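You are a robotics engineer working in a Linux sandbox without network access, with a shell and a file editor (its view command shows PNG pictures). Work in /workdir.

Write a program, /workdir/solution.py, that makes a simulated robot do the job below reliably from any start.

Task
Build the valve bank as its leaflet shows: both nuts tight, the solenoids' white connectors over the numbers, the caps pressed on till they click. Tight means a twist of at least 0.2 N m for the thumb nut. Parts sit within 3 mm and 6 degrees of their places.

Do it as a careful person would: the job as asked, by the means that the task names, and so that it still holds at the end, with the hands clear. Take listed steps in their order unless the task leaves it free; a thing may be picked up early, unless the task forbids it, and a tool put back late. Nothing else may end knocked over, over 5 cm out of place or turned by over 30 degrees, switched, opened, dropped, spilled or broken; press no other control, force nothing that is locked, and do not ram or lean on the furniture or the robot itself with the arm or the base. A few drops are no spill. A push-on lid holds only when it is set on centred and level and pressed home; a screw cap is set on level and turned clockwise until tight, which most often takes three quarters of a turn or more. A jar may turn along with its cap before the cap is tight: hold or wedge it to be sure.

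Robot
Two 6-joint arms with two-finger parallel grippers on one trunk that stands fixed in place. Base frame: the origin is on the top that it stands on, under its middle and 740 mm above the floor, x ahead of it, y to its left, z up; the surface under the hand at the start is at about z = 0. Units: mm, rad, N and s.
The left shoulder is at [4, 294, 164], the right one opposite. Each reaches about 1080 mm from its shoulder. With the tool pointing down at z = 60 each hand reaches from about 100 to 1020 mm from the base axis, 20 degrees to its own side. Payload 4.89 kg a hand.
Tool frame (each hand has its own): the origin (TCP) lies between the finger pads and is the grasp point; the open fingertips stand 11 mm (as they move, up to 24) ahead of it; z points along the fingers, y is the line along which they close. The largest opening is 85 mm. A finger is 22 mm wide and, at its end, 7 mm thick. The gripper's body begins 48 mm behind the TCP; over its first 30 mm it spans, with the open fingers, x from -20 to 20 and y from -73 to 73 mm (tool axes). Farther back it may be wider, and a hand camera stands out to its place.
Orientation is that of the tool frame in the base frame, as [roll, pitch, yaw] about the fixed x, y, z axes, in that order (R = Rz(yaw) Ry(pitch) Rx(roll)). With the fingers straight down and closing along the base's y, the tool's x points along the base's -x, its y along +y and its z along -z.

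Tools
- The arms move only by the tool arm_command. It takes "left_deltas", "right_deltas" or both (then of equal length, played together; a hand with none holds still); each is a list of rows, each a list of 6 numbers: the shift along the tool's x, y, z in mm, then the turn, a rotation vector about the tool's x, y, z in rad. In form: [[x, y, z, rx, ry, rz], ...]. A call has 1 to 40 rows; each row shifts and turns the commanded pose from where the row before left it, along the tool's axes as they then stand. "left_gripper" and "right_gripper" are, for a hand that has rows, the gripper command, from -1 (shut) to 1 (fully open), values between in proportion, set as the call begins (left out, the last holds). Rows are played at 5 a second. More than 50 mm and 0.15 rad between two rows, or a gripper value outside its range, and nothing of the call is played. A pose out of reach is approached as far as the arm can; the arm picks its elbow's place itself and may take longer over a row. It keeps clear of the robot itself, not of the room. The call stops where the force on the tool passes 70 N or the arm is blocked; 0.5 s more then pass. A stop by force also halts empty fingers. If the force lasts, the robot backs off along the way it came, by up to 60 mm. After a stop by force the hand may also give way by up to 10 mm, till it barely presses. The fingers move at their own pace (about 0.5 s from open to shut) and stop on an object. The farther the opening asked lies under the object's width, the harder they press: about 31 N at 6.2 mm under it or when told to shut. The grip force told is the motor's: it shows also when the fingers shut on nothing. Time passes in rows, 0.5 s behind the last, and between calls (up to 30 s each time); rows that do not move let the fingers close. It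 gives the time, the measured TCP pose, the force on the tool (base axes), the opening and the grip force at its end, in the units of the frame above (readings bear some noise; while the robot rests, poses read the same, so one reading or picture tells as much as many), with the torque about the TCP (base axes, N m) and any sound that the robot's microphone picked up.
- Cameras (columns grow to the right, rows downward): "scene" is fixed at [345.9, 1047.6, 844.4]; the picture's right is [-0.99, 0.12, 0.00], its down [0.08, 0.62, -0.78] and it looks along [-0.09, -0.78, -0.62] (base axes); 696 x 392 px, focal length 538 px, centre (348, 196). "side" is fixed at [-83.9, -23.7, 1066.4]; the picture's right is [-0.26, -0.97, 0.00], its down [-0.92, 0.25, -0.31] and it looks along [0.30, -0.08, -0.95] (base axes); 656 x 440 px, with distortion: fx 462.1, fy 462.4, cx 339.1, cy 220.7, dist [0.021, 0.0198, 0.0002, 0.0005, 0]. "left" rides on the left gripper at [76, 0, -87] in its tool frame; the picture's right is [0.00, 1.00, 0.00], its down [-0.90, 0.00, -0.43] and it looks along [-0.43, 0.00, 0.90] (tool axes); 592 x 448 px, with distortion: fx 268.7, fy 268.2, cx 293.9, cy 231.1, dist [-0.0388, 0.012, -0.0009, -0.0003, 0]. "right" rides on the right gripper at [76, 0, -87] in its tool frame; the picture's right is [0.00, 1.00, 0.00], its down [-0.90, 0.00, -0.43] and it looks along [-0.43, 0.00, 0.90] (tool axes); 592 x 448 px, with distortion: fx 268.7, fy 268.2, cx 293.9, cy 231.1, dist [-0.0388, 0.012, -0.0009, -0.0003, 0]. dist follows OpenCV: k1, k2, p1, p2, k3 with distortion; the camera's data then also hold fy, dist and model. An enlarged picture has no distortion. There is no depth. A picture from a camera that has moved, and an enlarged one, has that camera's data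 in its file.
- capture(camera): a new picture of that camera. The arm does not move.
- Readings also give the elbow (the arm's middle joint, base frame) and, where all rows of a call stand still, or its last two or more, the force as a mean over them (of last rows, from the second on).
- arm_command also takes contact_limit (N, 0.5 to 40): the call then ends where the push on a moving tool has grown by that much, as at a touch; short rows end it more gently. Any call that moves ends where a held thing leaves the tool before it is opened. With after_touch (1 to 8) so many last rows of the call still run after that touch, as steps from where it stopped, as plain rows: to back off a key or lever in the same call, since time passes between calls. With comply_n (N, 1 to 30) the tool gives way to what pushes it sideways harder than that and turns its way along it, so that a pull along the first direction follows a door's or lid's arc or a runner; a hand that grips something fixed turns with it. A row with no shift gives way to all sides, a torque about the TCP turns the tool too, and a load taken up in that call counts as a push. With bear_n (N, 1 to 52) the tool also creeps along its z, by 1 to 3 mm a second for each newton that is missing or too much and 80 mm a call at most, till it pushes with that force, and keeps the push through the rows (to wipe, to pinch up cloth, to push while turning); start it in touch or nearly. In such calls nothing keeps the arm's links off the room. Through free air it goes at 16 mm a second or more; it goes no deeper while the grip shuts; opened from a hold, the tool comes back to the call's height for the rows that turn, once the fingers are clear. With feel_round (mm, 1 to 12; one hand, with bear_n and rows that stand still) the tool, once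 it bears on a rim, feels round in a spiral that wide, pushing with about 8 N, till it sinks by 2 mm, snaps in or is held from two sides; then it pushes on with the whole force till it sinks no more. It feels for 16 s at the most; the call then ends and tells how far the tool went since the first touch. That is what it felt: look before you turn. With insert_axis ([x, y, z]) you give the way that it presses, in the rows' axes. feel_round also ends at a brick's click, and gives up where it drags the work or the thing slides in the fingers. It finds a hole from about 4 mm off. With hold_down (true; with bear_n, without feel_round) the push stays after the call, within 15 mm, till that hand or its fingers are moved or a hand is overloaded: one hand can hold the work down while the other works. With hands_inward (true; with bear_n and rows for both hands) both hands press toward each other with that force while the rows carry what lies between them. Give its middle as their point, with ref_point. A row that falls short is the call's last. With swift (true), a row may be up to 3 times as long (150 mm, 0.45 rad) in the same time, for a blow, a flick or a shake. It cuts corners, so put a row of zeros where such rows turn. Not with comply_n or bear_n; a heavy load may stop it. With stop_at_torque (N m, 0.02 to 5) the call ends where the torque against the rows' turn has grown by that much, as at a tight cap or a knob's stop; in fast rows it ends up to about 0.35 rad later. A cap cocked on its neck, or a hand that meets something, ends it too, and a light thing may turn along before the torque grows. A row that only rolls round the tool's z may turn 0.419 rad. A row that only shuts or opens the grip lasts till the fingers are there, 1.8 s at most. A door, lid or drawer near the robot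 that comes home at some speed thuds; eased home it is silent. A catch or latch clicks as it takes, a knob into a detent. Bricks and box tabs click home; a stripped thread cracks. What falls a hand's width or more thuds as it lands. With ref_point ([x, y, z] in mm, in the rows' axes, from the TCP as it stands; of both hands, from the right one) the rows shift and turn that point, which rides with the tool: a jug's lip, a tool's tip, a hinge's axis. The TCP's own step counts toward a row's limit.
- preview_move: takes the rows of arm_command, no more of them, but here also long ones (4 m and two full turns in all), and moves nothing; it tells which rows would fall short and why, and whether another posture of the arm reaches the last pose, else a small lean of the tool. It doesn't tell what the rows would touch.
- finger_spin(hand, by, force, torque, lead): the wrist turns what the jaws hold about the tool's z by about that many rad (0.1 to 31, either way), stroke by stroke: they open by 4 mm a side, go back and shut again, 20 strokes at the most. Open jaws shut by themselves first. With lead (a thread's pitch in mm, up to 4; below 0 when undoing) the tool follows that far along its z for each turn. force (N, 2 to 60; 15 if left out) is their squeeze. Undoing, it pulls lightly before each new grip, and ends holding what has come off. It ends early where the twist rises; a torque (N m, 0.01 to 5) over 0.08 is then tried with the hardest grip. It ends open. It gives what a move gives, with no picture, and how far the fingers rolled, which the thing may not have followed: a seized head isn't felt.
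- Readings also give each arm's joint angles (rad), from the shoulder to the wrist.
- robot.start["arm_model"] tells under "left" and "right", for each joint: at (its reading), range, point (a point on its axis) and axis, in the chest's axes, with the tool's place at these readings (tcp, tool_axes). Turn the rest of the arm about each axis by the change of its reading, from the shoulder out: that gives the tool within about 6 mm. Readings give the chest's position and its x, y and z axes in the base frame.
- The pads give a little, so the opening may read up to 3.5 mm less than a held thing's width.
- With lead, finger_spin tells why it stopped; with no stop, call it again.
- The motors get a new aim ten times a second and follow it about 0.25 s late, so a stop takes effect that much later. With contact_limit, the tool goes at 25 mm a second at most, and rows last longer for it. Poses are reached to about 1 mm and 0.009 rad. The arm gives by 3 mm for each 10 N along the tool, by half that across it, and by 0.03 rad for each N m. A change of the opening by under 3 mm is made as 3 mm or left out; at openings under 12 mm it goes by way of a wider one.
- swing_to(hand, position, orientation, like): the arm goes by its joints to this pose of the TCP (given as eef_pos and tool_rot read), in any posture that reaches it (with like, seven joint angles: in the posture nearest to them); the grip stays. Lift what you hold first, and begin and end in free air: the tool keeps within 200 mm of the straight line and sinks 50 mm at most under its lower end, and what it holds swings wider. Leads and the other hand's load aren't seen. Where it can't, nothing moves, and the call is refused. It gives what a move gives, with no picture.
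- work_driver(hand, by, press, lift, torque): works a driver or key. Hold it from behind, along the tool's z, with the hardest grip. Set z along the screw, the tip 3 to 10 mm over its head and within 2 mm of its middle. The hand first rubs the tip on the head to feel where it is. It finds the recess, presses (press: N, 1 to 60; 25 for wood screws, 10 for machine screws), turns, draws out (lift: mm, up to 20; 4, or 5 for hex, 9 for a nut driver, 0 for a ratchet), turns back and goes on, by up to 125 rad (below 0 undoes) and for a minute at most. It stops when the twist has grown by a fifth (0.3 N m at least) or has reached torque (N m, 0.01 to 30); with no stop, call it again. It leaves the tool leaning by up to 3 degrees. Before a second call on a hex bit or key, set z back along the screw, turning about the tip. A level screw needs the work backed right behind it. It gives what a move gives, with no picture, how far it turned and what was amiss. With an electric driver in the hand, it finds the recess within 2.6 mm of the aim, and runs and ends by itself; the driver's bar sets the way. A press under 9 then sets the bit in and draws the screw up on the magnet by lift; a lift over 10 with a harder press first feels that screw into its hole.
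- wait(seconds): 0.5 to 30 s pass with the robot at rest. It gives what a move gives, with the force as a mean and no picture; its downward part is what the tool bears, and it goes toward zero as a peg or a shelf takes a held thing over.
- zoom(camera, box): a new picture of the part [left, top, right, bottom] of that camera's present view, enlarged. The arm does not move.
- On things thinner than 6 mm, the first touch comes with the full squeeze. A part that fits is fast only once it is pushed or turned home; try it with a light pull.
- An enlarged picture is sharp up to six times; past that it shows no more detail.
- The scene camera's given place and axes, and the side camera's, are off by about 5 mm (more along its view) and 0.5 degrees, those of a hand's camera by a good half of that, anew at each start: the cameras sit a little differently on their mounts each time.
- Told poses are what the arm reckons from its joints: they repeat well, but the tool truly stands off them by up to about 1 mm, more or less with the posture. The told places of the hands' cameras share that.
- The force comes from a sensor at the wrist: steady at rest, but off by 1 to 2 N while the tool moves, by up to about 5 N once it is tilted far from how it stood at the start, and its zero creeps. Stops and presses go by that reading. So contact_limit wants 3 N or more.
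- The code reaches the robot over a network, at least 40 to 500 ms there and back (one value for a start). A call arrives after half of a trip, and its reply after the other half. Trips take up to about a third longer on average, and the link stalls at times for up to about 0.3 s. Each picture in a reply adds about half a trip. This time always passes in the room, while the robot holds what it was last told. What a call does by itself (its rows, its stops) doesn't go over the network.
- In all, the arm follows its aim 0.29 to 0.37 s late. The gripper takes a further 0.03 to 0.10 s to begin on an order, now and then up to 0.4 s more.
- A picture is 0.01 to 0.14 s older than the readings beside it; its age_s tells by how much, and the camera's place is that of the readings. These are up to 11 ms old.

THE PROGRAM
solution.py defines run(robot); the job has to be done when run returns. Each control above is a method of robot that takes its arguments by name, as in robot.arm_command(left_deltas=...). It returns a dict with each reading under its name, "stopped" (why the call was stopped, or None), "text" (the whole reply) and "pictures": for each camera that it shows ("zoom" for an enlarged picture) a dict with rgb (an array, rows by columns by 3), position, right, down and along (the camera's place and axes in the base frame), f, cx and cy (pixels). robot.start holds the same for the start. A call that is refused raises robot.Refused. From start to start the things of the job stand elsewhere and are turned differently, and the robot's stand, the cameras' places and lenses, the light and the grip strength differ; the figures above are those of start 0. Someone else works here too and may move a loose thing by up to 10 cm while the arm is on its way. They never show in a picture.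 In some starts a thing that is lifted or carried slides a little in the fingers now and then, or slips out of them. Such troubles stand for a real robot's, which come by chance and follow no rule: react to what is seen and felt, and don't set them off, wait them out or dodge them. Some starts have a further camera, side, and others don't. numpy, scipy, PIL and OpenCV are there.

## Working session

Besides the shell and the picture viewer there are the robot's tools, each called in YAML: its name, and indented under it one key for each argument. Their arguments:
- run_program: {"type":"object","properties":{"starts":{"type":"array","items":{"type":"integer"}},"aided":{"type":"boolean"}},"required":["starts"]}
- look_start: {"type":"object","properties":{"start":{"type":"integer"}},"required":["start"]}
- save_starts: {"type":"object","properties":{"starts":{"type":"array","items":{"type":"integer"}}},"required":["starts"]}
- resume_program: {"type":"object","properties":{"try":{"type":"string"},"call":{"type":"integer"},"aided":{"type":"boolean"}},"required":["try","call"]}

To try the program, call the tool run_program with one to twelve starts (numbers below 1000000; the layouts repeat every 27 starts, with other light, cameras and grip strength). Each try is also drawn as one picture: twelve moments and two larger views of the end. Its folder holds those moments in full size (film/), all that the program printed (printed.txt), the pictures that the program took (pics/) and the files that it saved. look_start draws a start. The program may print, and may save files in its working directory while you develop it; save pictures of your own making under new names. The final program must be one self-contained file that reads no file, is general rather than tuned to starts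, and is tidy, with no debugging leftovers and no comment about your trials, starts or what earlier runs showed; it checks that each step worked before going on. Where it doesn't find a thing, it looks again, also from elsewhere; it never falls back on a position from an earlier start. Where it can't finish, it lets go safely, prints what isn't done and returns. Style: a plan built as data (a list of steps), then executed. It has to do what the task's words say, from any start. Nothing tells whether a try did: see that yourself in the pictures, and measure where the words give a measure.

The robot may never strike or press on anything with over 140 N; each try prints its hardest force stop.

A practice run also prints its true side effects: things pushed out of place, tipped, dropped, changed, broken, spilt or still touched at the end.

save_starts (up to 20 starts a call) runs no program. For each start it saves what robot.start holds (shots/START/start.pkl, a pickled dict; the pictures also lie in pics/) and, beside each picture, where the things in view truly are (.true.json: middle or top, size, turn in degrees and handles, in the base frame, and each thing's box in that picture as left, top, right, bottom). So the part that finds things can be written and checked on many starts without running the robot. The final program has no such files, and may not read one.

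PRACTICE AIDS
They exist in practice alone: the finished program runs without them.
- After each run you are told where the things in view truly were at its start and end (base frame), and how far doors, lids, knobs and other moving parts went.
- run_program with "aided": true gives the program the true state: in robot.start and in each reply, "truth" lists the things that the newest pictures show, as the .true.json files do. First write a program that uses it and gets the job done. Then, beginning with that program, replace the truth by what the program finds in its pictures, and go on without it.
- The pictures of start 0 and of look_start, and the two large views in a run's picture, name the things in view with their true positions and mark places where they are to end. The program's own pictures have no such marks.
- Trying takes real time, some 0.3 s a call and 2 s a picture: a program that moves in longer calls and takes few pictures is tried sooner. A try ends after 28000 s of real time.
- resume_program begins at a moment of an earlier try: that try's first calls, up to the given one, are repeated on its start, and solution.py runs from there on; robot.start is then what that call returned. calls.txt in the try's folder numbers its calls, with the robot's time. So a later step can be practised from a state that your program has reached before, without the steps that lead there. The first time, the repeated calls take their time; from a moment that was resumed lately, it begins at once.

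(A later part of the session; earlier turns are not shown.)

```bash
cd /workdir && wc -l src/*.py dev/*.py && cat src/a_base.py src/b_shapes.py src/c_view.py
```

```text
   79 src/a_base.py
  125 src/b_shapes.py
  143 src/c_view.py
   90 src/d_kin.py
  142 src/e_room.py
  188 src/f_arm.py
  101 src/g_things.py
  301 src/h_chart.py
  245 src/i_bench.py
  137 src/j_grips.py
   30 dev/cam.py
   13 dev/env.py
   41 dev/fake.py
   30 dev/hooks.py
   27 dev/ids.py
   30 dev/kin0.py
   35 dev/lib0.py
   45 dev/lib1.py
   16 dev/mont.py
   28 dev/sv.py
   44 dev/t1.py
    8 dev/truth.py
   23 dev/world.py
 1921 total
"""Builds the valve bank of the leaflet with a two-armed robot.

The program surveys the bench with the hand cameras, reads the solenoids' order off
the leaflet, writes the job down as a list of steps and carries them out. Poses are
4x4 matrices in the base frame; units are mm, rad and N.
"""
import copy
import itertools
from collections import namedtuple
from dataclasses import dataclass
from functools import cached_property
from operator import attrgetter

import cv2
import numpy as np
from scipy.spatial.transform import Rotation

PI = np.pi
UP = np.array([0.0, 0.0, 1.0])


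class Trouble(Exception):
    """A move or a check went wrong; the step may be tried again."""


class NoRoute(Trouble):
    """A pose cannot be got to; nothing has moved."""


# ---------------------------------------------------------------- poses

def shift(x=0.0, y=0.0, z=0.0):
    pose = np.eye(4)
    pose[:3, 3] = x, y, z
    return pose


def turn(x=0.0, y=0.0, z=0.0):
    pose = np.eye(4)
    pose[:3, :3] = cv2.Rodrigues(np.array([x, y, z], float))[0]
    return pose


def twist(step):
    """The pose of a shift followed by a rotation vector."""
    return shift(*step[:3]) @ turn(*step[3:])


def untwist(pose):
    return np.r_[pose[:3, 3], Rotation.from_matrix(pose[:3, :3]).as_rotvec()]


def inverse(pose):
    back = np.eye(4)
    back[:3, :3] = pose[:3, :3].T
    back[:3, 3] = -pose[:3, :3].T @ pose[:3, 3]
    return back


def apply(pose, points):
    return np.asarray(points, float) @ pose[:3, :3].T + pose[:3, 3]


def heading(pose):
    return np.arctan2(pose[1, 0], pose[0, 0])


def wrap(angle):
    return (angle + PI) % (2 * PI) - PI


def norm(vectors):
    return np.linalg.norm(vectors, axis=-1)


def hand_pose(position, yaw=0.0, lean=0.0):
    """Fingers down, the camera looking toward `yaw`; `lean` raises them that way."""
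    return shift(*position) @ turn(z=yaw) @ turn(y=PI - lean)


# ---------------------------------------------------------------- shapes

Box = namedtuple('Box', 'low high colour')
Rod = namedtuple('Rod', 'radius bottom top colour x y', defaults=(0.0, 0.0))
Hole = namedtuple('Hole', 'radius z x y', defaults=(0.0, 0.0))


def box(length, width, bottom, top, colour, x=0.0, y=0.0):
    return Box(np.array([x - length / 2, y - width / 2, bottom]),
               np.array([x + length / 2, y + width / 2, top]), colour)


def ring(radius, z, x, y, count):
    """Points on a level circle, and its tangents there."""
    angle = np.arange(count) * 2 * PI / count
    c, s = np.cos(angle), np.sin(angle)
    return np.c_[x + radius * c, y + radius * s, np.full(count, z)], np.c_[-s, c, 0 * c]


def line(start, end, spacing):
    """Points on a straight edge, its corners left out, and its direction there."""
    start, end = np.asarray(start, float), np.asarray(end, float)
    length = norm(end - start)
    count = max(2, int(length / spacing))
    share = (np.arange(count)[:, None] + 1) / (count + 1)
    return start + share * (end - start), np.tile((end - start) / length, (count, 1))


def hull_points(solid):
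    if isinstance(solid, Box):
        return np.array(list(itertools.product(*zip(solid.low, solid.high))))
    return np.vstack([ring(solid.radius, z, solid.x, solid.y, 16)[0]
                      for z in (solid.bottom, solid.top)])


def blocks(solid, points, eye):
    """Which of the points the solid hides from the eye."""
    skin = 0.25
    way = eye - points
    way = np.where(np.abs(way) < 1e-9, 1e-9, way)
    if isinstance(solid, Box):
        a, b = (solid.low + skin - points) / way, (solid.high - skin - points) / way
        enter, leave = np.minimum(a, b).max(1), np.maximum(a, b).min(1)
    else:
        a = (solid.bottom + skin - points[:, 2]) / way[:, 2]
        b = (solid.top - skin - points[:, 2]) / way[:, 2]
        out, flat = points[:, :2] - [solid.x, solid.y], way[:, :2]
        square = (flat ** 2).sum(1)
        middle = -(out * flat).sum(1) / square
        spread = middle ** 2 - ((out ** 2).sum(1) - (solid.radius - skin) ** 2) / square
        half = np.where(spread > 0, np.sqrt(np.abs(spread)), -1.0)
        enter = np.maximum(np.minimum(a, b), middle - half)
        leave = np.minimum(np.maximum(a, b), middle + half)
    return (enter < leave) & (leave > 0) & (enter < 1)


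def solid_gap(solid, points):
    """How far the points lie outside the solid; below zero inside it."""
    if isinstance(solid, Box):
        over = np.maximum(solid.low - points, points - solid.high)
    else:
        z = points[..., 2]
        over = np.stack([norm(points[..., :2] - [solid.x, solid.y]) - solid.radius,
                         np.maximum(solid.bottom - z, z - solid.top)], -1)
    return norm(np.maximum(over, 0)) + np.minimum(over.max(-1), 0)


class Shape:
    """Boxes and upright rods, with the mouths of their holes, in a frame of their own."""

    def __init__(self, solids, holes=(), spacing=2.0):
        self.solids, self.holes, self.spacing = list(solids), list(holes), spacing
        self.hulls = [hull_points(solid) for solid in self.solids]
        self.corners = np.vstack(self.hulls)
        self.middle = (self.corners.min(0) + self.corners.max(0)) / 2
        self.radius = norm(self.corners - self.middle).max()

    @cached_property
    def creases(self):
        pieces = [self._circle(hole.radius, hole.z, hole) for hole in self.holes]
        for solid, corners in zip(self.solids, self.hulls):
            if isinstance(solid, Rod):
                pieces += [self._circle(solid.radius, z, solid) for z in (solid.bottom, solid.top)]
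            else:
                pieces += [line(a, b, self.spacing) for a, b in itertools.combinations(corners, 2)
                           if (a != b).sum() == 1]
        return pieces

    @cached_property
    def skin(self):
        """Points all over it."""
        return np.vstack([self.corners[::1 + len(self.corners) // 40]] + [points[::6] for points, _ in self.creases])

    def _circle(self, radius, z, where):
        return ring(radius, z, where.x, where.y, int(max(24, 2 * PI * radius / self.spacing)))

    def gap(self, points):
        return np.min([solid_gap(solid, points) for solid in self.solids], axis=0)

    def hides(self, points, eye):
        return np.any([blocks(solid, points, eye) for solid in self.solids], axis=0)

    def far_to_near(self, eye):
        """The solids' numbers, in an order in which later ones hide earlier ones."""
        low = np.array([hull.min(0) for hull in self.hulls])
        high = np.array([hull.max(0) for hull in self.hulls])
        before = (((low[:, None] >= high) & (eye > high)) | ((high[:, None] <= low) & (eye < low))).any(2)
        return np.argsort(before.sum(1) - before.sum(0))

    def edges(self, eye):
        """The creases and outlines that are seen from the eye: points and tangents."""
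        pieces = list(self.creases)
        for rod in self.solids:
            if isinstance(rod, Rod):
                out = eye[:2] - [rod.x, rod.y]
                if norm(out) > rod.radius * 1.5:
                    for sign in (-1, 1):
                        angle = np.arctan2(out[1], out[0]) + sign * np.arccos(rod.radius / norm(out))
                        x, y = rod.x + rod.radius * np.cos(angle), rod.y + rod.radius * np.sin(angle)
                        pieces.append(line([x, y, rod.bottom], [x, y, rod.top], self.spacing))
        points, tangents = (np.vstack(part) for part in zip(*pieces))
        seen = ~self.hides(points, eye)
        return points[seen], tangents[seen]


# ---------------------------------------------------------------- pictures

class View:
    """A picture with its camera. `mount` is the camera's true pose in its told one."""

    def __init__(self, picture, mount=None):
        self.rgb = np.ascontiguousarray(picture['rgb'][..., :3])
        self.told = shift(*picture['position'])
        axes = np.array([picture['right'], picture['down'], picture['along']], float).T
        self.told[:3, :3] = Rotation.from_matrix(axes).as_matrix()
        self.pose = self.told if mount is None else self.told @ mount
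        self.focal = np.array([picture['f'], picture.get('fy', picture['f'])], float)
        self.centre = np.array([picture['cx'], picture['cy']], float) - 0.5
        self.lens = np.array(picture.get('dist', np.zeros(5)), float)
        self.size = np.array(self.rgb.shape[1::-1])
        self.smooth = cv2.GaussianBlur(self.rgb.astype(np.float32), (0, 0), 0.8)
        self.screens = []

    @cached_property
    def grain(self):
        """The slope that noise alone gives the picture, as `nearest_edges` measures it."""
        root = np.sqrt(self.smooth + 8)
        return np.median(norm(root[:, 2:] - root[:, :-2]))

    @property
    def eye(self):
        return self.pose[:3, 3]

    def pixels(self, points):
        """Where points of the camera's frame show; far outside if they are not ahead."""
        ahead = points[..., 2] > 5
        depth = np.where(ahead, points[..., 2], 1.0)
        x, y = points[..., 0] / depth, points[..., 1] / depth
        k1, k2, p1, p2, k3 = self.lens
        r2 = x * x + y * y
        gain = 1 + r2 * (k1 + r2 * (k2 + r2 * k3))
        bent = np.stack([x * gain + 2 * p1 * x * y + p2 * (r2 + 2 * x * x),
                         y * gain + p1 * (r2 + 2 * y * y) + 2 * p2 * x * y], -1)
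        return np.where((ahead & (r2 < 4))[..., None], bent * self.focal + self.centre, -1e4)

    def project(self, points):
        return self.pixels(apply(inverse(self.pose), points))

    def inside(self, pixels, border=2):
        return ((pixels >= border) & (pixels < self.size - 1 - border)).all(-1)

    def screened(self, points):
        """Which points lie behind the things that are known to stand in the way."""
        hidden = np.zeros(len(points), bool)
        for shape, pose in self.screens:
            back = inverse(pose)
            hidden |= shape.hides(apply(back, points), apply(back, self.eye))
        return hidden

    def on_level(self, pixel, z):
        """Where the ray through a pixel meets the level plane at height z."""
        flat = (np.asarray(pixel, float) - self.centre) / self.focal
        flat = cv2.undistortPoints(flat.reshape(1, 1, 2), np.eye(3), self.lens).ravel()
        ray = self.pose[:3, :3] @ np.r_[flat, 1.0]
        return self.eye + ray * (z - self.eye[2]) / min(ray[2], -1e-6)

    def scale(self, point):
        """Pixels to the mm at a point."""
        return self.focal[0] / max(apply(inverse(self.pose), point)[2], 5.0)

    def sample(self, pixels, image=None):
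        pixels = pixels.astype(np.float32)
        return cv2.remap(self.smooth if image is None else image, pixels[..., 0], pixels[..., 1],
                         cv2.INTER_LINEAR, borderMode=cv2.BORDER_REPLICATE)


def outline(view, shape, placed):
    """The visible edges of a shape at `placed` (camera frame): points, pixels, normals."""
    points, tangents = shape.edges(inverse(placed)[:3, 3])
    pixels = view.pixels(apply(placed, points))
    along = view.pixels(apply(placed, points + 0.1 * tangents)) - pixels
    keep = view.inside(pixels) & ~view.screened(apply(view.pose @ placed, points))
    normals = along[:, ::-1] * [1, -1] / (norm(along)[:, None] + 1e-9)
    return points[keep], pixels[keep], normals[keep]


def nearest_edges(view, pixels, normals, reach):
    """How far along its normal each pixel has an edge of the picture, and how strong."""
    count = int(np.ceil(reach)) + 2
    steps = np.arange(-count, count + 1.0)
    across = pixels[:, None] + steps[None, :, None] * normals[:, None]
    along = normals[:, None, ::-1] * [1.5, -1.5]
    profile = np.sqrt(sum(view.sample(across + k * along) for k in (-1, 0, 1)) / 3 + 8)
    slope = norm(profile[:, 2:] - profile[:, :-2])
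    before, here, after = slope[:, :-2], slope[:, 1:-1], slope[:, 2:]
    steps = steps[2:-2]
    merit = np.where((here >= before) & (here > after), np.sqrt(here), 0)
    merit = merit * np.exp(-(steps / reach) ** 2)
    best = np.arange(len(pixels)), merit.argmax(1)
    bend = np.minimum(before[best] - 2 * here[best] + after[best], -1e-6)
    fine = np.clip(0.5 * (before[best] - after[best]) / bend, -0.5, 0.5)
    return steps[best[1]] + fine, np.where(merit[best] > 0, here[best], 0)


Fit = namedtuple('Fit', 'values support count')
EDGE_CONTRAST = 0.3


def fit_edges(views, shape, place, spreads, reaches):
    """Fits a shape's edges to pictures.

    `place(values, view)` gives the shape's pose in a view's camera frame. The values begin
    at zero and are expected within `spreads`. Edges are sought within each of `reaches`
    (mm) in turn. The support is the share of the visible edges that the pictures show.
    """
    spreads = np.asarray(spreads, float)
    values, support, count = np.zeros(len(spreads)), 0.0, 0
    for reach in reaches:
        slopes, gaps, strengths, tolerances = [], [], [], []
        for view in views:
            placed = place(values, view)
            points, pixels, normals = outline(view, shape, placed)
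            if len(points) < 8:
                continue
            scale = view.focal[0] / apply(placed, points)[:, 2].mean()
            span = max(reach * scale, 2.0)
            gap, strength = nearest_edges(view, pixels, normals, span)
            nudged = [view.pixels(apply(place(values + nudge, view), points))
                      for nudge in np.diag(spreads * 1e-3)]
            slopes.append(np.stack([((n - pixels) * normals).sum(1) * 1e3 for n in nudged], 1))
            gaps.append(gap)
            strengths.append(strength)
            tolerances.append(np.full(len(gap), span / 4))
        if not gaps:
            return Fit(values, 0.0, 0)
        slope, gap, strength, tolerance = map(np.concatenate, (slopes, gaps, strengths, tolerances))
        trust = np.clip(strength / EDGE_CONTRAST - 0.7, 0, 2) / tolerance ** 2 / 8
        step = np.zeros(len(spreads))
        for _ in range(6):
            weight = trust / (1 + ((gap - slope @ step) / tolerance) ** 2)
            step = np.linalg.solve(slope.T * weight @ slope + np.eye(len(step)),
                                   slope.T @ (weight * gap) - values / spreads)
        values = values + step * spreads
        close = np.abs(gap - slope @ step) < 2 * tolerance
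        support, count = np.mean(close & (strength > EDGE_CONTRAST)), len(gap)
    return Fit(values, support, count)
```

```bash
cd /workdir && cat src/d_kin.py src/e_room.py src/f_arm.py
```

```text
# ---------------------------------------------------------------- the robot's build

SIDES = {'left': 1, 'right': -1}
SHOULDER_HEIGHT, SHOULDER_OFFSET, ELBOW_OFFSET, WRIST_OFFSET = 164.0, 138.0, 131.0, 127.0
UPPER_ARM, FOREARM, WRIST_LINK, HAND_LENGTH = 425.0, 392.0, 100.0, 242.0
JOINT_LOW = np.array([-2.9, -1.6, 0.15, -1.1, 0.3, -3.0])
JOINT_HIGH = np.array([2.9, 1.9, 2.82, 4.7, 2.84, 3.0])
FULL_OPENING = 85.0


def arm_foot(side):
    return np.array([60.0, 420.0 * side, 0.0])


def tip_ahead(opening):
    """How far the fingertips stand ahead of the TCP: they swing on links."""
    link = 57.15
    return 24.3 - link + np.sqrt(link ** 2 - (opening / 2 - 6) ** 2)


def forward(side, joints):
    """For rows of joint angles: the tool's poses, and the links as (start, end, radius)."""
    q = np.atleast_2d(joints).T[..., None]
    out = np.hstack([np.cos(q[0]), -side * np.sin(q[0]), 0 * q[0]])
    inner = side * np.cross(out, UP)
    foot = arm_foot(side) + 0 * out
    shoulder = foot + SHOULDER_HEIGHT * UP + SHOULDER_OFFSET * inner
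    upper = np.sin(q[1]) * out + np.cos(q[1]) * UP
    elbow = shoulder + UPPER_ARM * upper - ELBOW_OFFSET * inner
    wrist = elbow + FOREARM * (np.sin(q[1] + q[2]) * out + np.cos(q[1] + q[2]) * UP)
    pitch = q[1] + q[2] - q[3]
    link = np.cos(pitch) * out - np.sin(pitch) * UP
    knee = wrist + WRIST_OFFSET * inner
    centre = knee + WRIST_LINK * link
    z = np.cos(q[4]) * inner - np.sin(q[4]) * (np.sin(pitch) * out + np.cos(pitch) * UP)
    x = side * np.sin(q[5]) * np.cross(z, link) - np.cos(q[5]) * link
    poses = np.tile(np.eye(4), (len(out), 1, 1))
    poses[:, :3] = np.stack([x, np.cross(z, x), z, centre + HAND_LENGTH * z], -1)
    links = [(foot, foot + 183 * UP, 60), (shoulder - 100 * inner, shoulder + 20 * inner, 60),
             (shoulder, shoulder + 400 * upper, 50), (elbow + 20 * inner, elbow + 140 * inner, 55),
             (elbow, wrist, 38), (wrist - 20 * inner, knee, 40),
             (knee - 10 * link, centre + 10 * link, 40), (centre - 20 * z, centre + 105 * z, 40)]
    return poses, links


def solve_joints(side, pose):
    """The joint angles for a tool pose, elbow up; None where there are none."""
    z = pose[:3, 2]
    centre = pose[:3, 3] - HAND_LENGTH * z - arm_foot(side)
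    offset = SHOULDER_OFFSET - ELBOW_OFFSET + WRIST_OFFSET
    distance = norm(centre[:2])
    if distance < offset + 20:
        return None
    bearing = np.arctan2(centre[1], centre[0]) + side * np.arcsin(offset / distance)
    out = np.array([np.cos(bearing), np.sin(bearing), 0.0])
    inner = side * np.array([out[1], -out[0], 0.0])
    pitch = np.arctan2(-z @ out, -z[2])
    reach = centre @ out - WRIST_LINK * np.cos(pitch)
    rise = centre[2] - SHOULDER_HEIGHT + WRIST_LINK * np.sin(pitch)
    cosine = (reach ** 2 + rise ** 2 - UPPER_ARM ** 2 - FOREARM ** 2) / (2 * UPPER_ARM * FOREARM)
    if abs(cosine) > 1:
        return None
    elbow = np.arccos(cosine)
    lift = np.arctan2(reach, rise) - np.arctan2(FOREARM * np.sin(elbow), UPPER_ARM + FOREARM * cosine)
    link = np.cos(pitch) * out - np.sin(pitch) * UP
    roll = np.arctan2(side * pose[:3, 0] @ np.cross(z, link), -pose[:3, 0] @ link)
    joints = np.array([wrap(-side * bearing), lift, elbow, lift + elbow - pitch,
                       np.arccos(np.clip(inner @ z, -1, 1)), roll])
    return joints if ((JOINT_LOW < joints) & (joints < JOINT_HIGH)).all() else None


def finger_balls(opening):
    """Balls (x, y, z, radius) that cover the fingers and their links, in the tool's frame."""
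    tip, half = tip_ahead(opening), opening / 2
    knuckle = np.array([0, half + 19, tip - 51, 13])
    crank = np.array([0, 51 + opening / 10, -62 - opening / 4, 13])
    one = [[x, half + 4, tip - 4, 4.5] for x in (-7, 0, 7)]
    one += [[x, half + 6, tip - back, 6.5] for x in (-5, 5) for back in (12, 22, 32)]
    one += [[x, half + 6, tip - 45, 10] for x in (-5, 5)]
    one += [knuckle + share * (crank - knuckle) for share in (0, 1 / 3, 2 / 3, 1)]
    return np.vstack([one, np.array(one) * [1, -1, 1, 1]])


HAND_BALLS = np.array(
    [[0, y, z, 21] for y in (-17, 17) for z in (-68, -88)]
    + [[*point, 14] for point in ring(25, -112, 0, 0, 8)[0]]
    + [[-44, y, z, 14] for y in (-6, 6) for z in (-93, -109)]
    + [[81, 0, -98, 20], [55, 0, -114, 9]], float)



# ---------------------------------------------------------------- clearance and routes

MAST_POLE = (np.array([[0.0, 0.0, 106.0]]), np.array([[-165.0, 0.0, 850.0]]), 20)
MAST_FOOT = Shape([Rod(55, 0, 40, 'any'), Rod(45, 40, 90, 'any'), box(185, 50, 90, 106, 'any', x=-17.5)])
PARKED = np.array([1.5, 0.0, 0.38, 0.38, PI / 2, 0.0])
# The distances (mm) that the robot's controller keeps between its own links.
OWN_MARGINS, OTHER_POST_MARGIN, OTHER_ARM_MARGIN = (42, 30, 42), 18, 45
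POLE_MARGIN, POLE_ARM_MARGIN = 10, 24


def capsule_gap(points, capsule):
    start, end, radius = capsule
    start, span = start[:, None], (end - start)[:, None]
    share = np.clip(((points - start) * span).sum(-1) / (span * span).sum(-1), 0, 1)
    return norm(points - start - share[..., None] * span) - radius


def capsule_balls(capsules):
    centres, radii = [], []
    for start, end, radius in capsules:
        share = np.linspace(0, 1, int(norm(end[0] - start[0]) / 30) + 2)
        centres.append(start[:, None] + share[None, :, None] * (end - start)[:, None])
        radii.append(np.full(len(share), radius))
    return np.hstack(centres), np.concatenate(radii)


def riding_balls(poses, balls):
    return balls[:, :3] @ poses[:, :3, :3].transpose(0, 2, 1) + poses[:, None, :3, 3], balls[:, 3]


def arm_capsules(side, joints):
    """An arm at rest as capsules, the last one round its whole hand."""
    poses, links = forward(side, joints)
    tool, along = poses[:, :3, 3], poses[:, :3, 2]
    return links + [(tool - 100 * along, tool - 60 * along, 100)]


def rod_between(start, end, radius):
    """A capsule as a shape with its pose."""
    length = norm(end - start)
    cuts = np.linspace(-0.6 * radius, length + 0.6 * radius, int(length / 80) + 2)
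    pose = shift(*start)
    pose[:3, :3] = Rotation.align_vectors([end - start], [UP])[0].as_matrix()
    return Shape([Rod(radius, a, b, 'any') for a, b in zip(cuts, cuts[1:])]), pose


def arm_screens(side, joints):
    """What of an arm may stand between a camera and the bench."""
    return [rod_between(start[0], end[0], radius + 10) for start, end, radius in forward(side, joints)[1]]


def shape_gap(centres, shape, pose):
    """The distance of points from a shape; infinite for those that are far from it."""
    gap = np.full(centres.shape[:-1], np.inf)
    near = norm(centres - apply(pose, shape.middle)) < shape.radius + 120
    if near.any():
        gap[near] = shape.gap(apply(inverse(pose), centres[near]))
    return gap


@dataclass
class Room:
    """What one arm has to keep clear of, with its fingers at `opening` and holding `load`."""
    side: int
    other: np.ndarray
    things: list
    bounds: np.ndarray
    opening: float
    load: np.ndarray = None
    floor: float = 0.0
    finger_margin: float = 1.5
    body_margin: float = 7.0

    def gaps(self, joints):
        """The room (mm) left beyond each margin: a row for each pair that might meet."""
        poses, links = forward(self.side, joints)
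        groups = {'arm': capsule_balls(links[1:5]), 'wrist': capsule_balls(links[5:]),
                  'hand': riding_balls(poses, HAND_BALLS),
                  'fingers': riding_balls(poses, finger_balls(self.opening))}
        if self.load is not None:
            groups['load'] = riding_balls(poses, np.c_[self.load, np.zeros(len(self.load))])
        post, *others = arm_capsules(-self.side, self.other)
        gaps = []
        for name, (centres, radii) in groups.items():
            guards = [(post, OTHER_POST_MARGIN), (MAST_POLE, POLE_ARM_MARGIN if name == 'arm' else POLE_MARGIN)]
            guards += [(capsule, OTHER_ARM_MARGIN) for capsule in others]
            guards += zip(links, OWN_MARGINS) if name != 'arm' else []
            fine = name in ('fingers', 'load')
            margin = self.finger_margin if fine else self.body_margin
            each = [capsule_gap(centres, capsule) - (self.body_margin if name == 'load' else kept)
                    for capsule, kept in guards]
            each += [shape_gap(centres, *thing) - margin
                     for thing in self.things + [(MAST_FOOT, np.eye(4))]]
            for axis in (0, 1):
                each += [centres[..., axis] - self.bounds[0, axis] - margin,
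                         self.bounds[1, axis] - centres[..., axis] - margin]
            each.append(centres[..., 2] - (self.floor if fine else margin))
            gaps.append((np.array(each) - radii).min(-1))
        return np.vstack(gaps)

    def crowding(self, poses):
        """For each tool pose how near it comes to things; infinite if too near or out of reach."""
        solved = [solve_joints(self.side, pose) for pose in poses]
        reached = np.array([joints is not None for joints in solved], bool)
        costs = np.full(len(solved), np.inf)
        if reached.any():
            gaps = self.gaps([joints for joints in solved if joints is not None])
            costs[reached] = np.where(gaps < 0, np.inf, np.exp(-np.abs(gaps) / 8)).sum(0)
        return costs

    def routes(self, start, goal):
        """Yields clear routes, each a list of joint angles, the plainest first.

        A gap that is too small at an end of the route may stay as small on the way.
        """
        least = np.minimum(self.gaps([start, goal]).min(1, keepdims=True) - 2, 0)

        def is_clear(a, b):
            path = np.linspace(a, b, int(np.abs(b - a).max() / 0.03) + 2)
            return all((self.gaps(part) >= least).all() for part in (path[::6], path))

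        def raised(joints, height):
            return solve_joints(self.side, shift(z=height) @ forward(self.side, joints)[0][0])

        def detours():
            yield []
            for height in (30, 80, 160, 280):
                yield [raised((start + goal) / 2, height)]
                yield [raised(start, height), raised(goal, height)]
            chance = np.random.default_rng(0)
            for attempt in range(400):
                vias = np.linspace(start, goal, 3 + attempt % 2)[1:-1]
                stray = chance.normal(size=vias.shape) * [0.4, 0.4, 0.5, 0, 0, 0.6]
                stray[:, 3] = stray[:, 1] + stray[:, 2]
                yield list(np.clip(vias + stray * min(0.4 + attempt / 60, 1.5), JOINT_LOW, JOINT_HIGH))

        for vias in detours():
            route = [start, *vias, goal]
            if all(via is not None for via in vias) and all(map(is_clear, route, route[1:])):
                yield route


# ---------------------------------------------------------------- one arm

ROW_SHIFT, ROW_TURN, ROWS_A_SECOND, ROWS_A_CALL = 49.0, 0.148, 5, 40
GIVE = 0.3  # mm that the arm yields along the tool for each N
CAMERA_IN_TOOL = np.array([[0, -0.903, -0.43, 76], [1, 0, 0, 0], [0, -0.43, 0.903, -87], [0, 0, 0, 1]])


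def rows_through(poses):
    return np.array([untwist(inverse(a) @ b) for a, b in zip(poses, poses[1:])])


def hand_shape(opening):
    """Boxes round the gripper, in the tool's frame: what it hides from its camera."""
    tip, half = tip_ahead(opening), opening / 2
    solids = [box(46, 150, -110, -54, 'any')]
    for side in (-1, 1):
        solids += [box(24, 11, tip - 40, tip + 1, 'any', y=side * (half + 4.5)),
                   box(24, 18, tip - 46, tip - 16, 'any', y=side * (half + 9)),
                   box(40, 60, -50, tip - 36, 'any', y=side * (half + 28))]
    return Shape(solids, spacing=100)


class Arm:
    """One arm with its gripper and camera. `aim` follows the commanded pose."""

    def __init__(self, robot, name):
        self.robot, self.name, self.side = robot, name, SIDES[name]
        self.readings = robot.start
        self.aim = self.pose
        self.mount = np.eye(4)
        self.heard = []
        self.camera = self.look()

    def reading(self, key):
        return self.readings[f'{self.name}_{key}']

    @property
    def pose(self):
        pose = shift(*self.reading('eef_pos'))
        pose[:3, :3] = Rotation.from_euler('xyz', self.reading('tool_rot')).as_matrix()
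        return pose

    @property
    def joints(self):
        return np.delete(self.reading('joint angles'), 2)

    @property
    def opening(self):
        return self.reading('width')

    @property
    def push(self):
        """The force with which something below bears against the tool."""
        return self.reading('wrist_force')[2]

    def play(self, rows, opening=None, **options):
        """Plays rows; returns why they were stopped, or None."""
        options[f'{self.name}_deltas'] = np.asarray(rows, float).tolist()
        if opening is not None:
            options[f'{self.name}_gripper'] = float(np.clip(2 * opening / FULL_OPENING - 1, -1, 1))
        self.readings = self.robot.arm_command(**options)
        self.heard.append(str(self.readings.get('heard')))
        for row in rows:
            self.aim = self.aim @ twist(row)
        off = untwist(inverse(self.aim) @ self.pose)
        if self.readings['stopped'] or norm(off[:3]) > 2.5 or norm(off[3:]) > 0.025:
            self.aim = self.pose
        return self.readings['stopped']

    def follow(self, rows, goal, opening=None):
        """Plays rows through free air, and checks that the tool arrives."""
        for first in range(0, len(rows), ROWS_A_CALL):
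            stopped = self.play(rows[first:first + ROWS_A_CALL], opening)
            if stopped:
                raise Trouble(f'the {self.name} arm was stopped: {stopped}')
        off = untwist(inverse(goal) @ self.pose)
        if norm(off[:3]) > 7 or norm(off[3:]) > 0.05:
            raise Trouble(f'the {self.name} arm fell {norm(off[:3]):.0f} mm short')

    def rows_to(self, goal, speed):
        step = untwist(inverse(self.aim) @ goal)
        longest = min(speed / ROWS_A_SECOND, ROW_SHIFT)
        count = int(max(norm(step[:3]) / longest, norm(step[3:]) / ROW_TURN)) + 1
        return rows_through([self.aim @ twist(step * k / count) for k in range(count + 1)])

    def glide(self, goal, speed=200, opening=None):
        """Goes straight to a pose through free air."""
        self.follow(self.rows_to(goal, speed), goal, opening)

    def probe(self, goal, force, speed=25, opening=None):
        """Goes straight toward a pose, gently; returns whether it met something."""
        rows = self.rows_to(goal, speed)
        for first in range(0, len(rows), ROWS_A_CALL):
            stopped = self.play(rows[first:first + ROWS_A_CALL], opening, contact_limit=force)
            if stopped and 'as much as was asked' not in stopped:
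                raise Trouble(f'the {self.name} arm was stopped: {stopped}')
            if stopped:
                return True
        return False

    def settle(self, goal, within=0.35, turn_within=0.012, tries=4):
        """Takes out what is left between the measured pose and the goal, across and in turn."""
        for _ in range(tries):
            off = untwist(inverse(self.pose) @ goal)
            if norm(off[:2]) < within and abs(off[5]) < turn_within:
                return
            self.glide(self.aim @ twist(0.6 * off))

    def bear(self, force, **options):
        """Pushes along the fingers with a force and eases off; returns the pose that it got to."""
        stopped = self.play(np.zeros((5, 6)), bear_n=force, **options)
        pose, give = self.pose, GIVE * max(self.push, 0)
        if stopped and 'feel_round' not in options:
            raise Trouble(f'the {self.name} arm was stopped: {stopped}')
        if give > 1.5:
            self.play([[0, 0, 1 - give, 0, 0, 0]])
        self.aim = self.pose
        return pose @ shift(z=give / 10)

    def withdraw(self, distance, speed=100):
        """Draws back along the fingers, out of touch."""
        stopped = self.play(self.rows_to(self.aim @ shift(z=-distance), speed))
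        self.aim = self.pose
        if stopped:
            raise Trouble(f'the {self.name} arm was stopped: {stopped}')

    def grip(self, opening):
        self.play([np.zeros(6)], opening)

    def accepts(self, poses):
        """Whether the robot's own check lets the tool pass through these poses."""
        chosen = np.unique(np.linspace(0, len(poses) - 1, ROWS_A_CALL).round().astype(int))
        rows = rows_through([self.aim] + [poses[index] for index in chosen])
        try:
            reply = self.robot.preview_move(**{f'{self.name}_deltas': rows.tolist()})
        except self.robot.Refused:
            return True
        return 'fall short' not in reply['text']

    def poses_between(self, start, goal):
        """Tool poses a row apart, on the way on which all joints turn evenly."""
        for count in itertools.count(1):
            poses = forward(self.side, np.linspace(start, goal, count + 1))[0]
            rows = rows_through(poses)
            if norm(rows[:, :3]).max() < ROW_SHIFT - 5 and norm(rows[:, 3:]).max() < ROW_TURN - 0.015:
                return list(poses[1:])

    def travel(self, goal, room, opening=None):
        """Goes to a pose by a route that is clear in the room."""
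        joints = solve_joints(self.side, goal)
        if joints is None:
            raise NoRoute(f'a pose is out of the {self.name} arm\'s reach')
        for route in itertools.islice(room.routes(self.joints, joints), 4):
            legs = [self.poses_between(a, b) for a, b in zip(route, route[1:])]
            if self.accepts(sum(legs, [])):
                for poses in legs:
                    rows = np.vstack([self.rows_to(poses[0], np.inf), *rows_through(poses)])
                    self.follow(rows, poses[-1], opening)
                return
        raise NoRoute(f'the {self.name} arm finds no clear route')

    def own_screens(self, pose, opening):
        joints = solve_joints(self.side, pose)
        return [(hand_shape(opening), pose)] + ([] if joints is None else arm_screens(self.side, joints)[:5])

    def view_from(self, pose):
        """The camera as it would stand with the open hand at a pose."""
        view = copy.copy(self.camera)
        view.pose = pose @ CAMERA_IN_TOOL @ self.mount
        view.screens = self.own_screens(pose, FULL_OPENING)
        return view

    def look(self, points=None):
        """A picture of the hand's camera; enlarged round the points, if any are given."""
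        if points is None:
            picture = self.robot.capture(camera=self.name)['pictures'][self.name]
        else:
            pixels, size = self.view_from(self.pose).project(points), self.camera.size
            low, high = pixels.min(0), pixels.max(0)
            half = size / 2 * np.clip(((high - low) / size).max(), 1 / 6, 1)
            middle = np.clip((low + high) / 2, half, size - half)
            part = np.r_[middle - half, middle + half].round().astype(int).tolist()
            picture = self.robot.zoom(camera=self.name, box=part)['pictures']['zoom']
        view = View(picture, self.mount)
        view.screens = self.own_screens(self.pose, self.opening)
        return view
```

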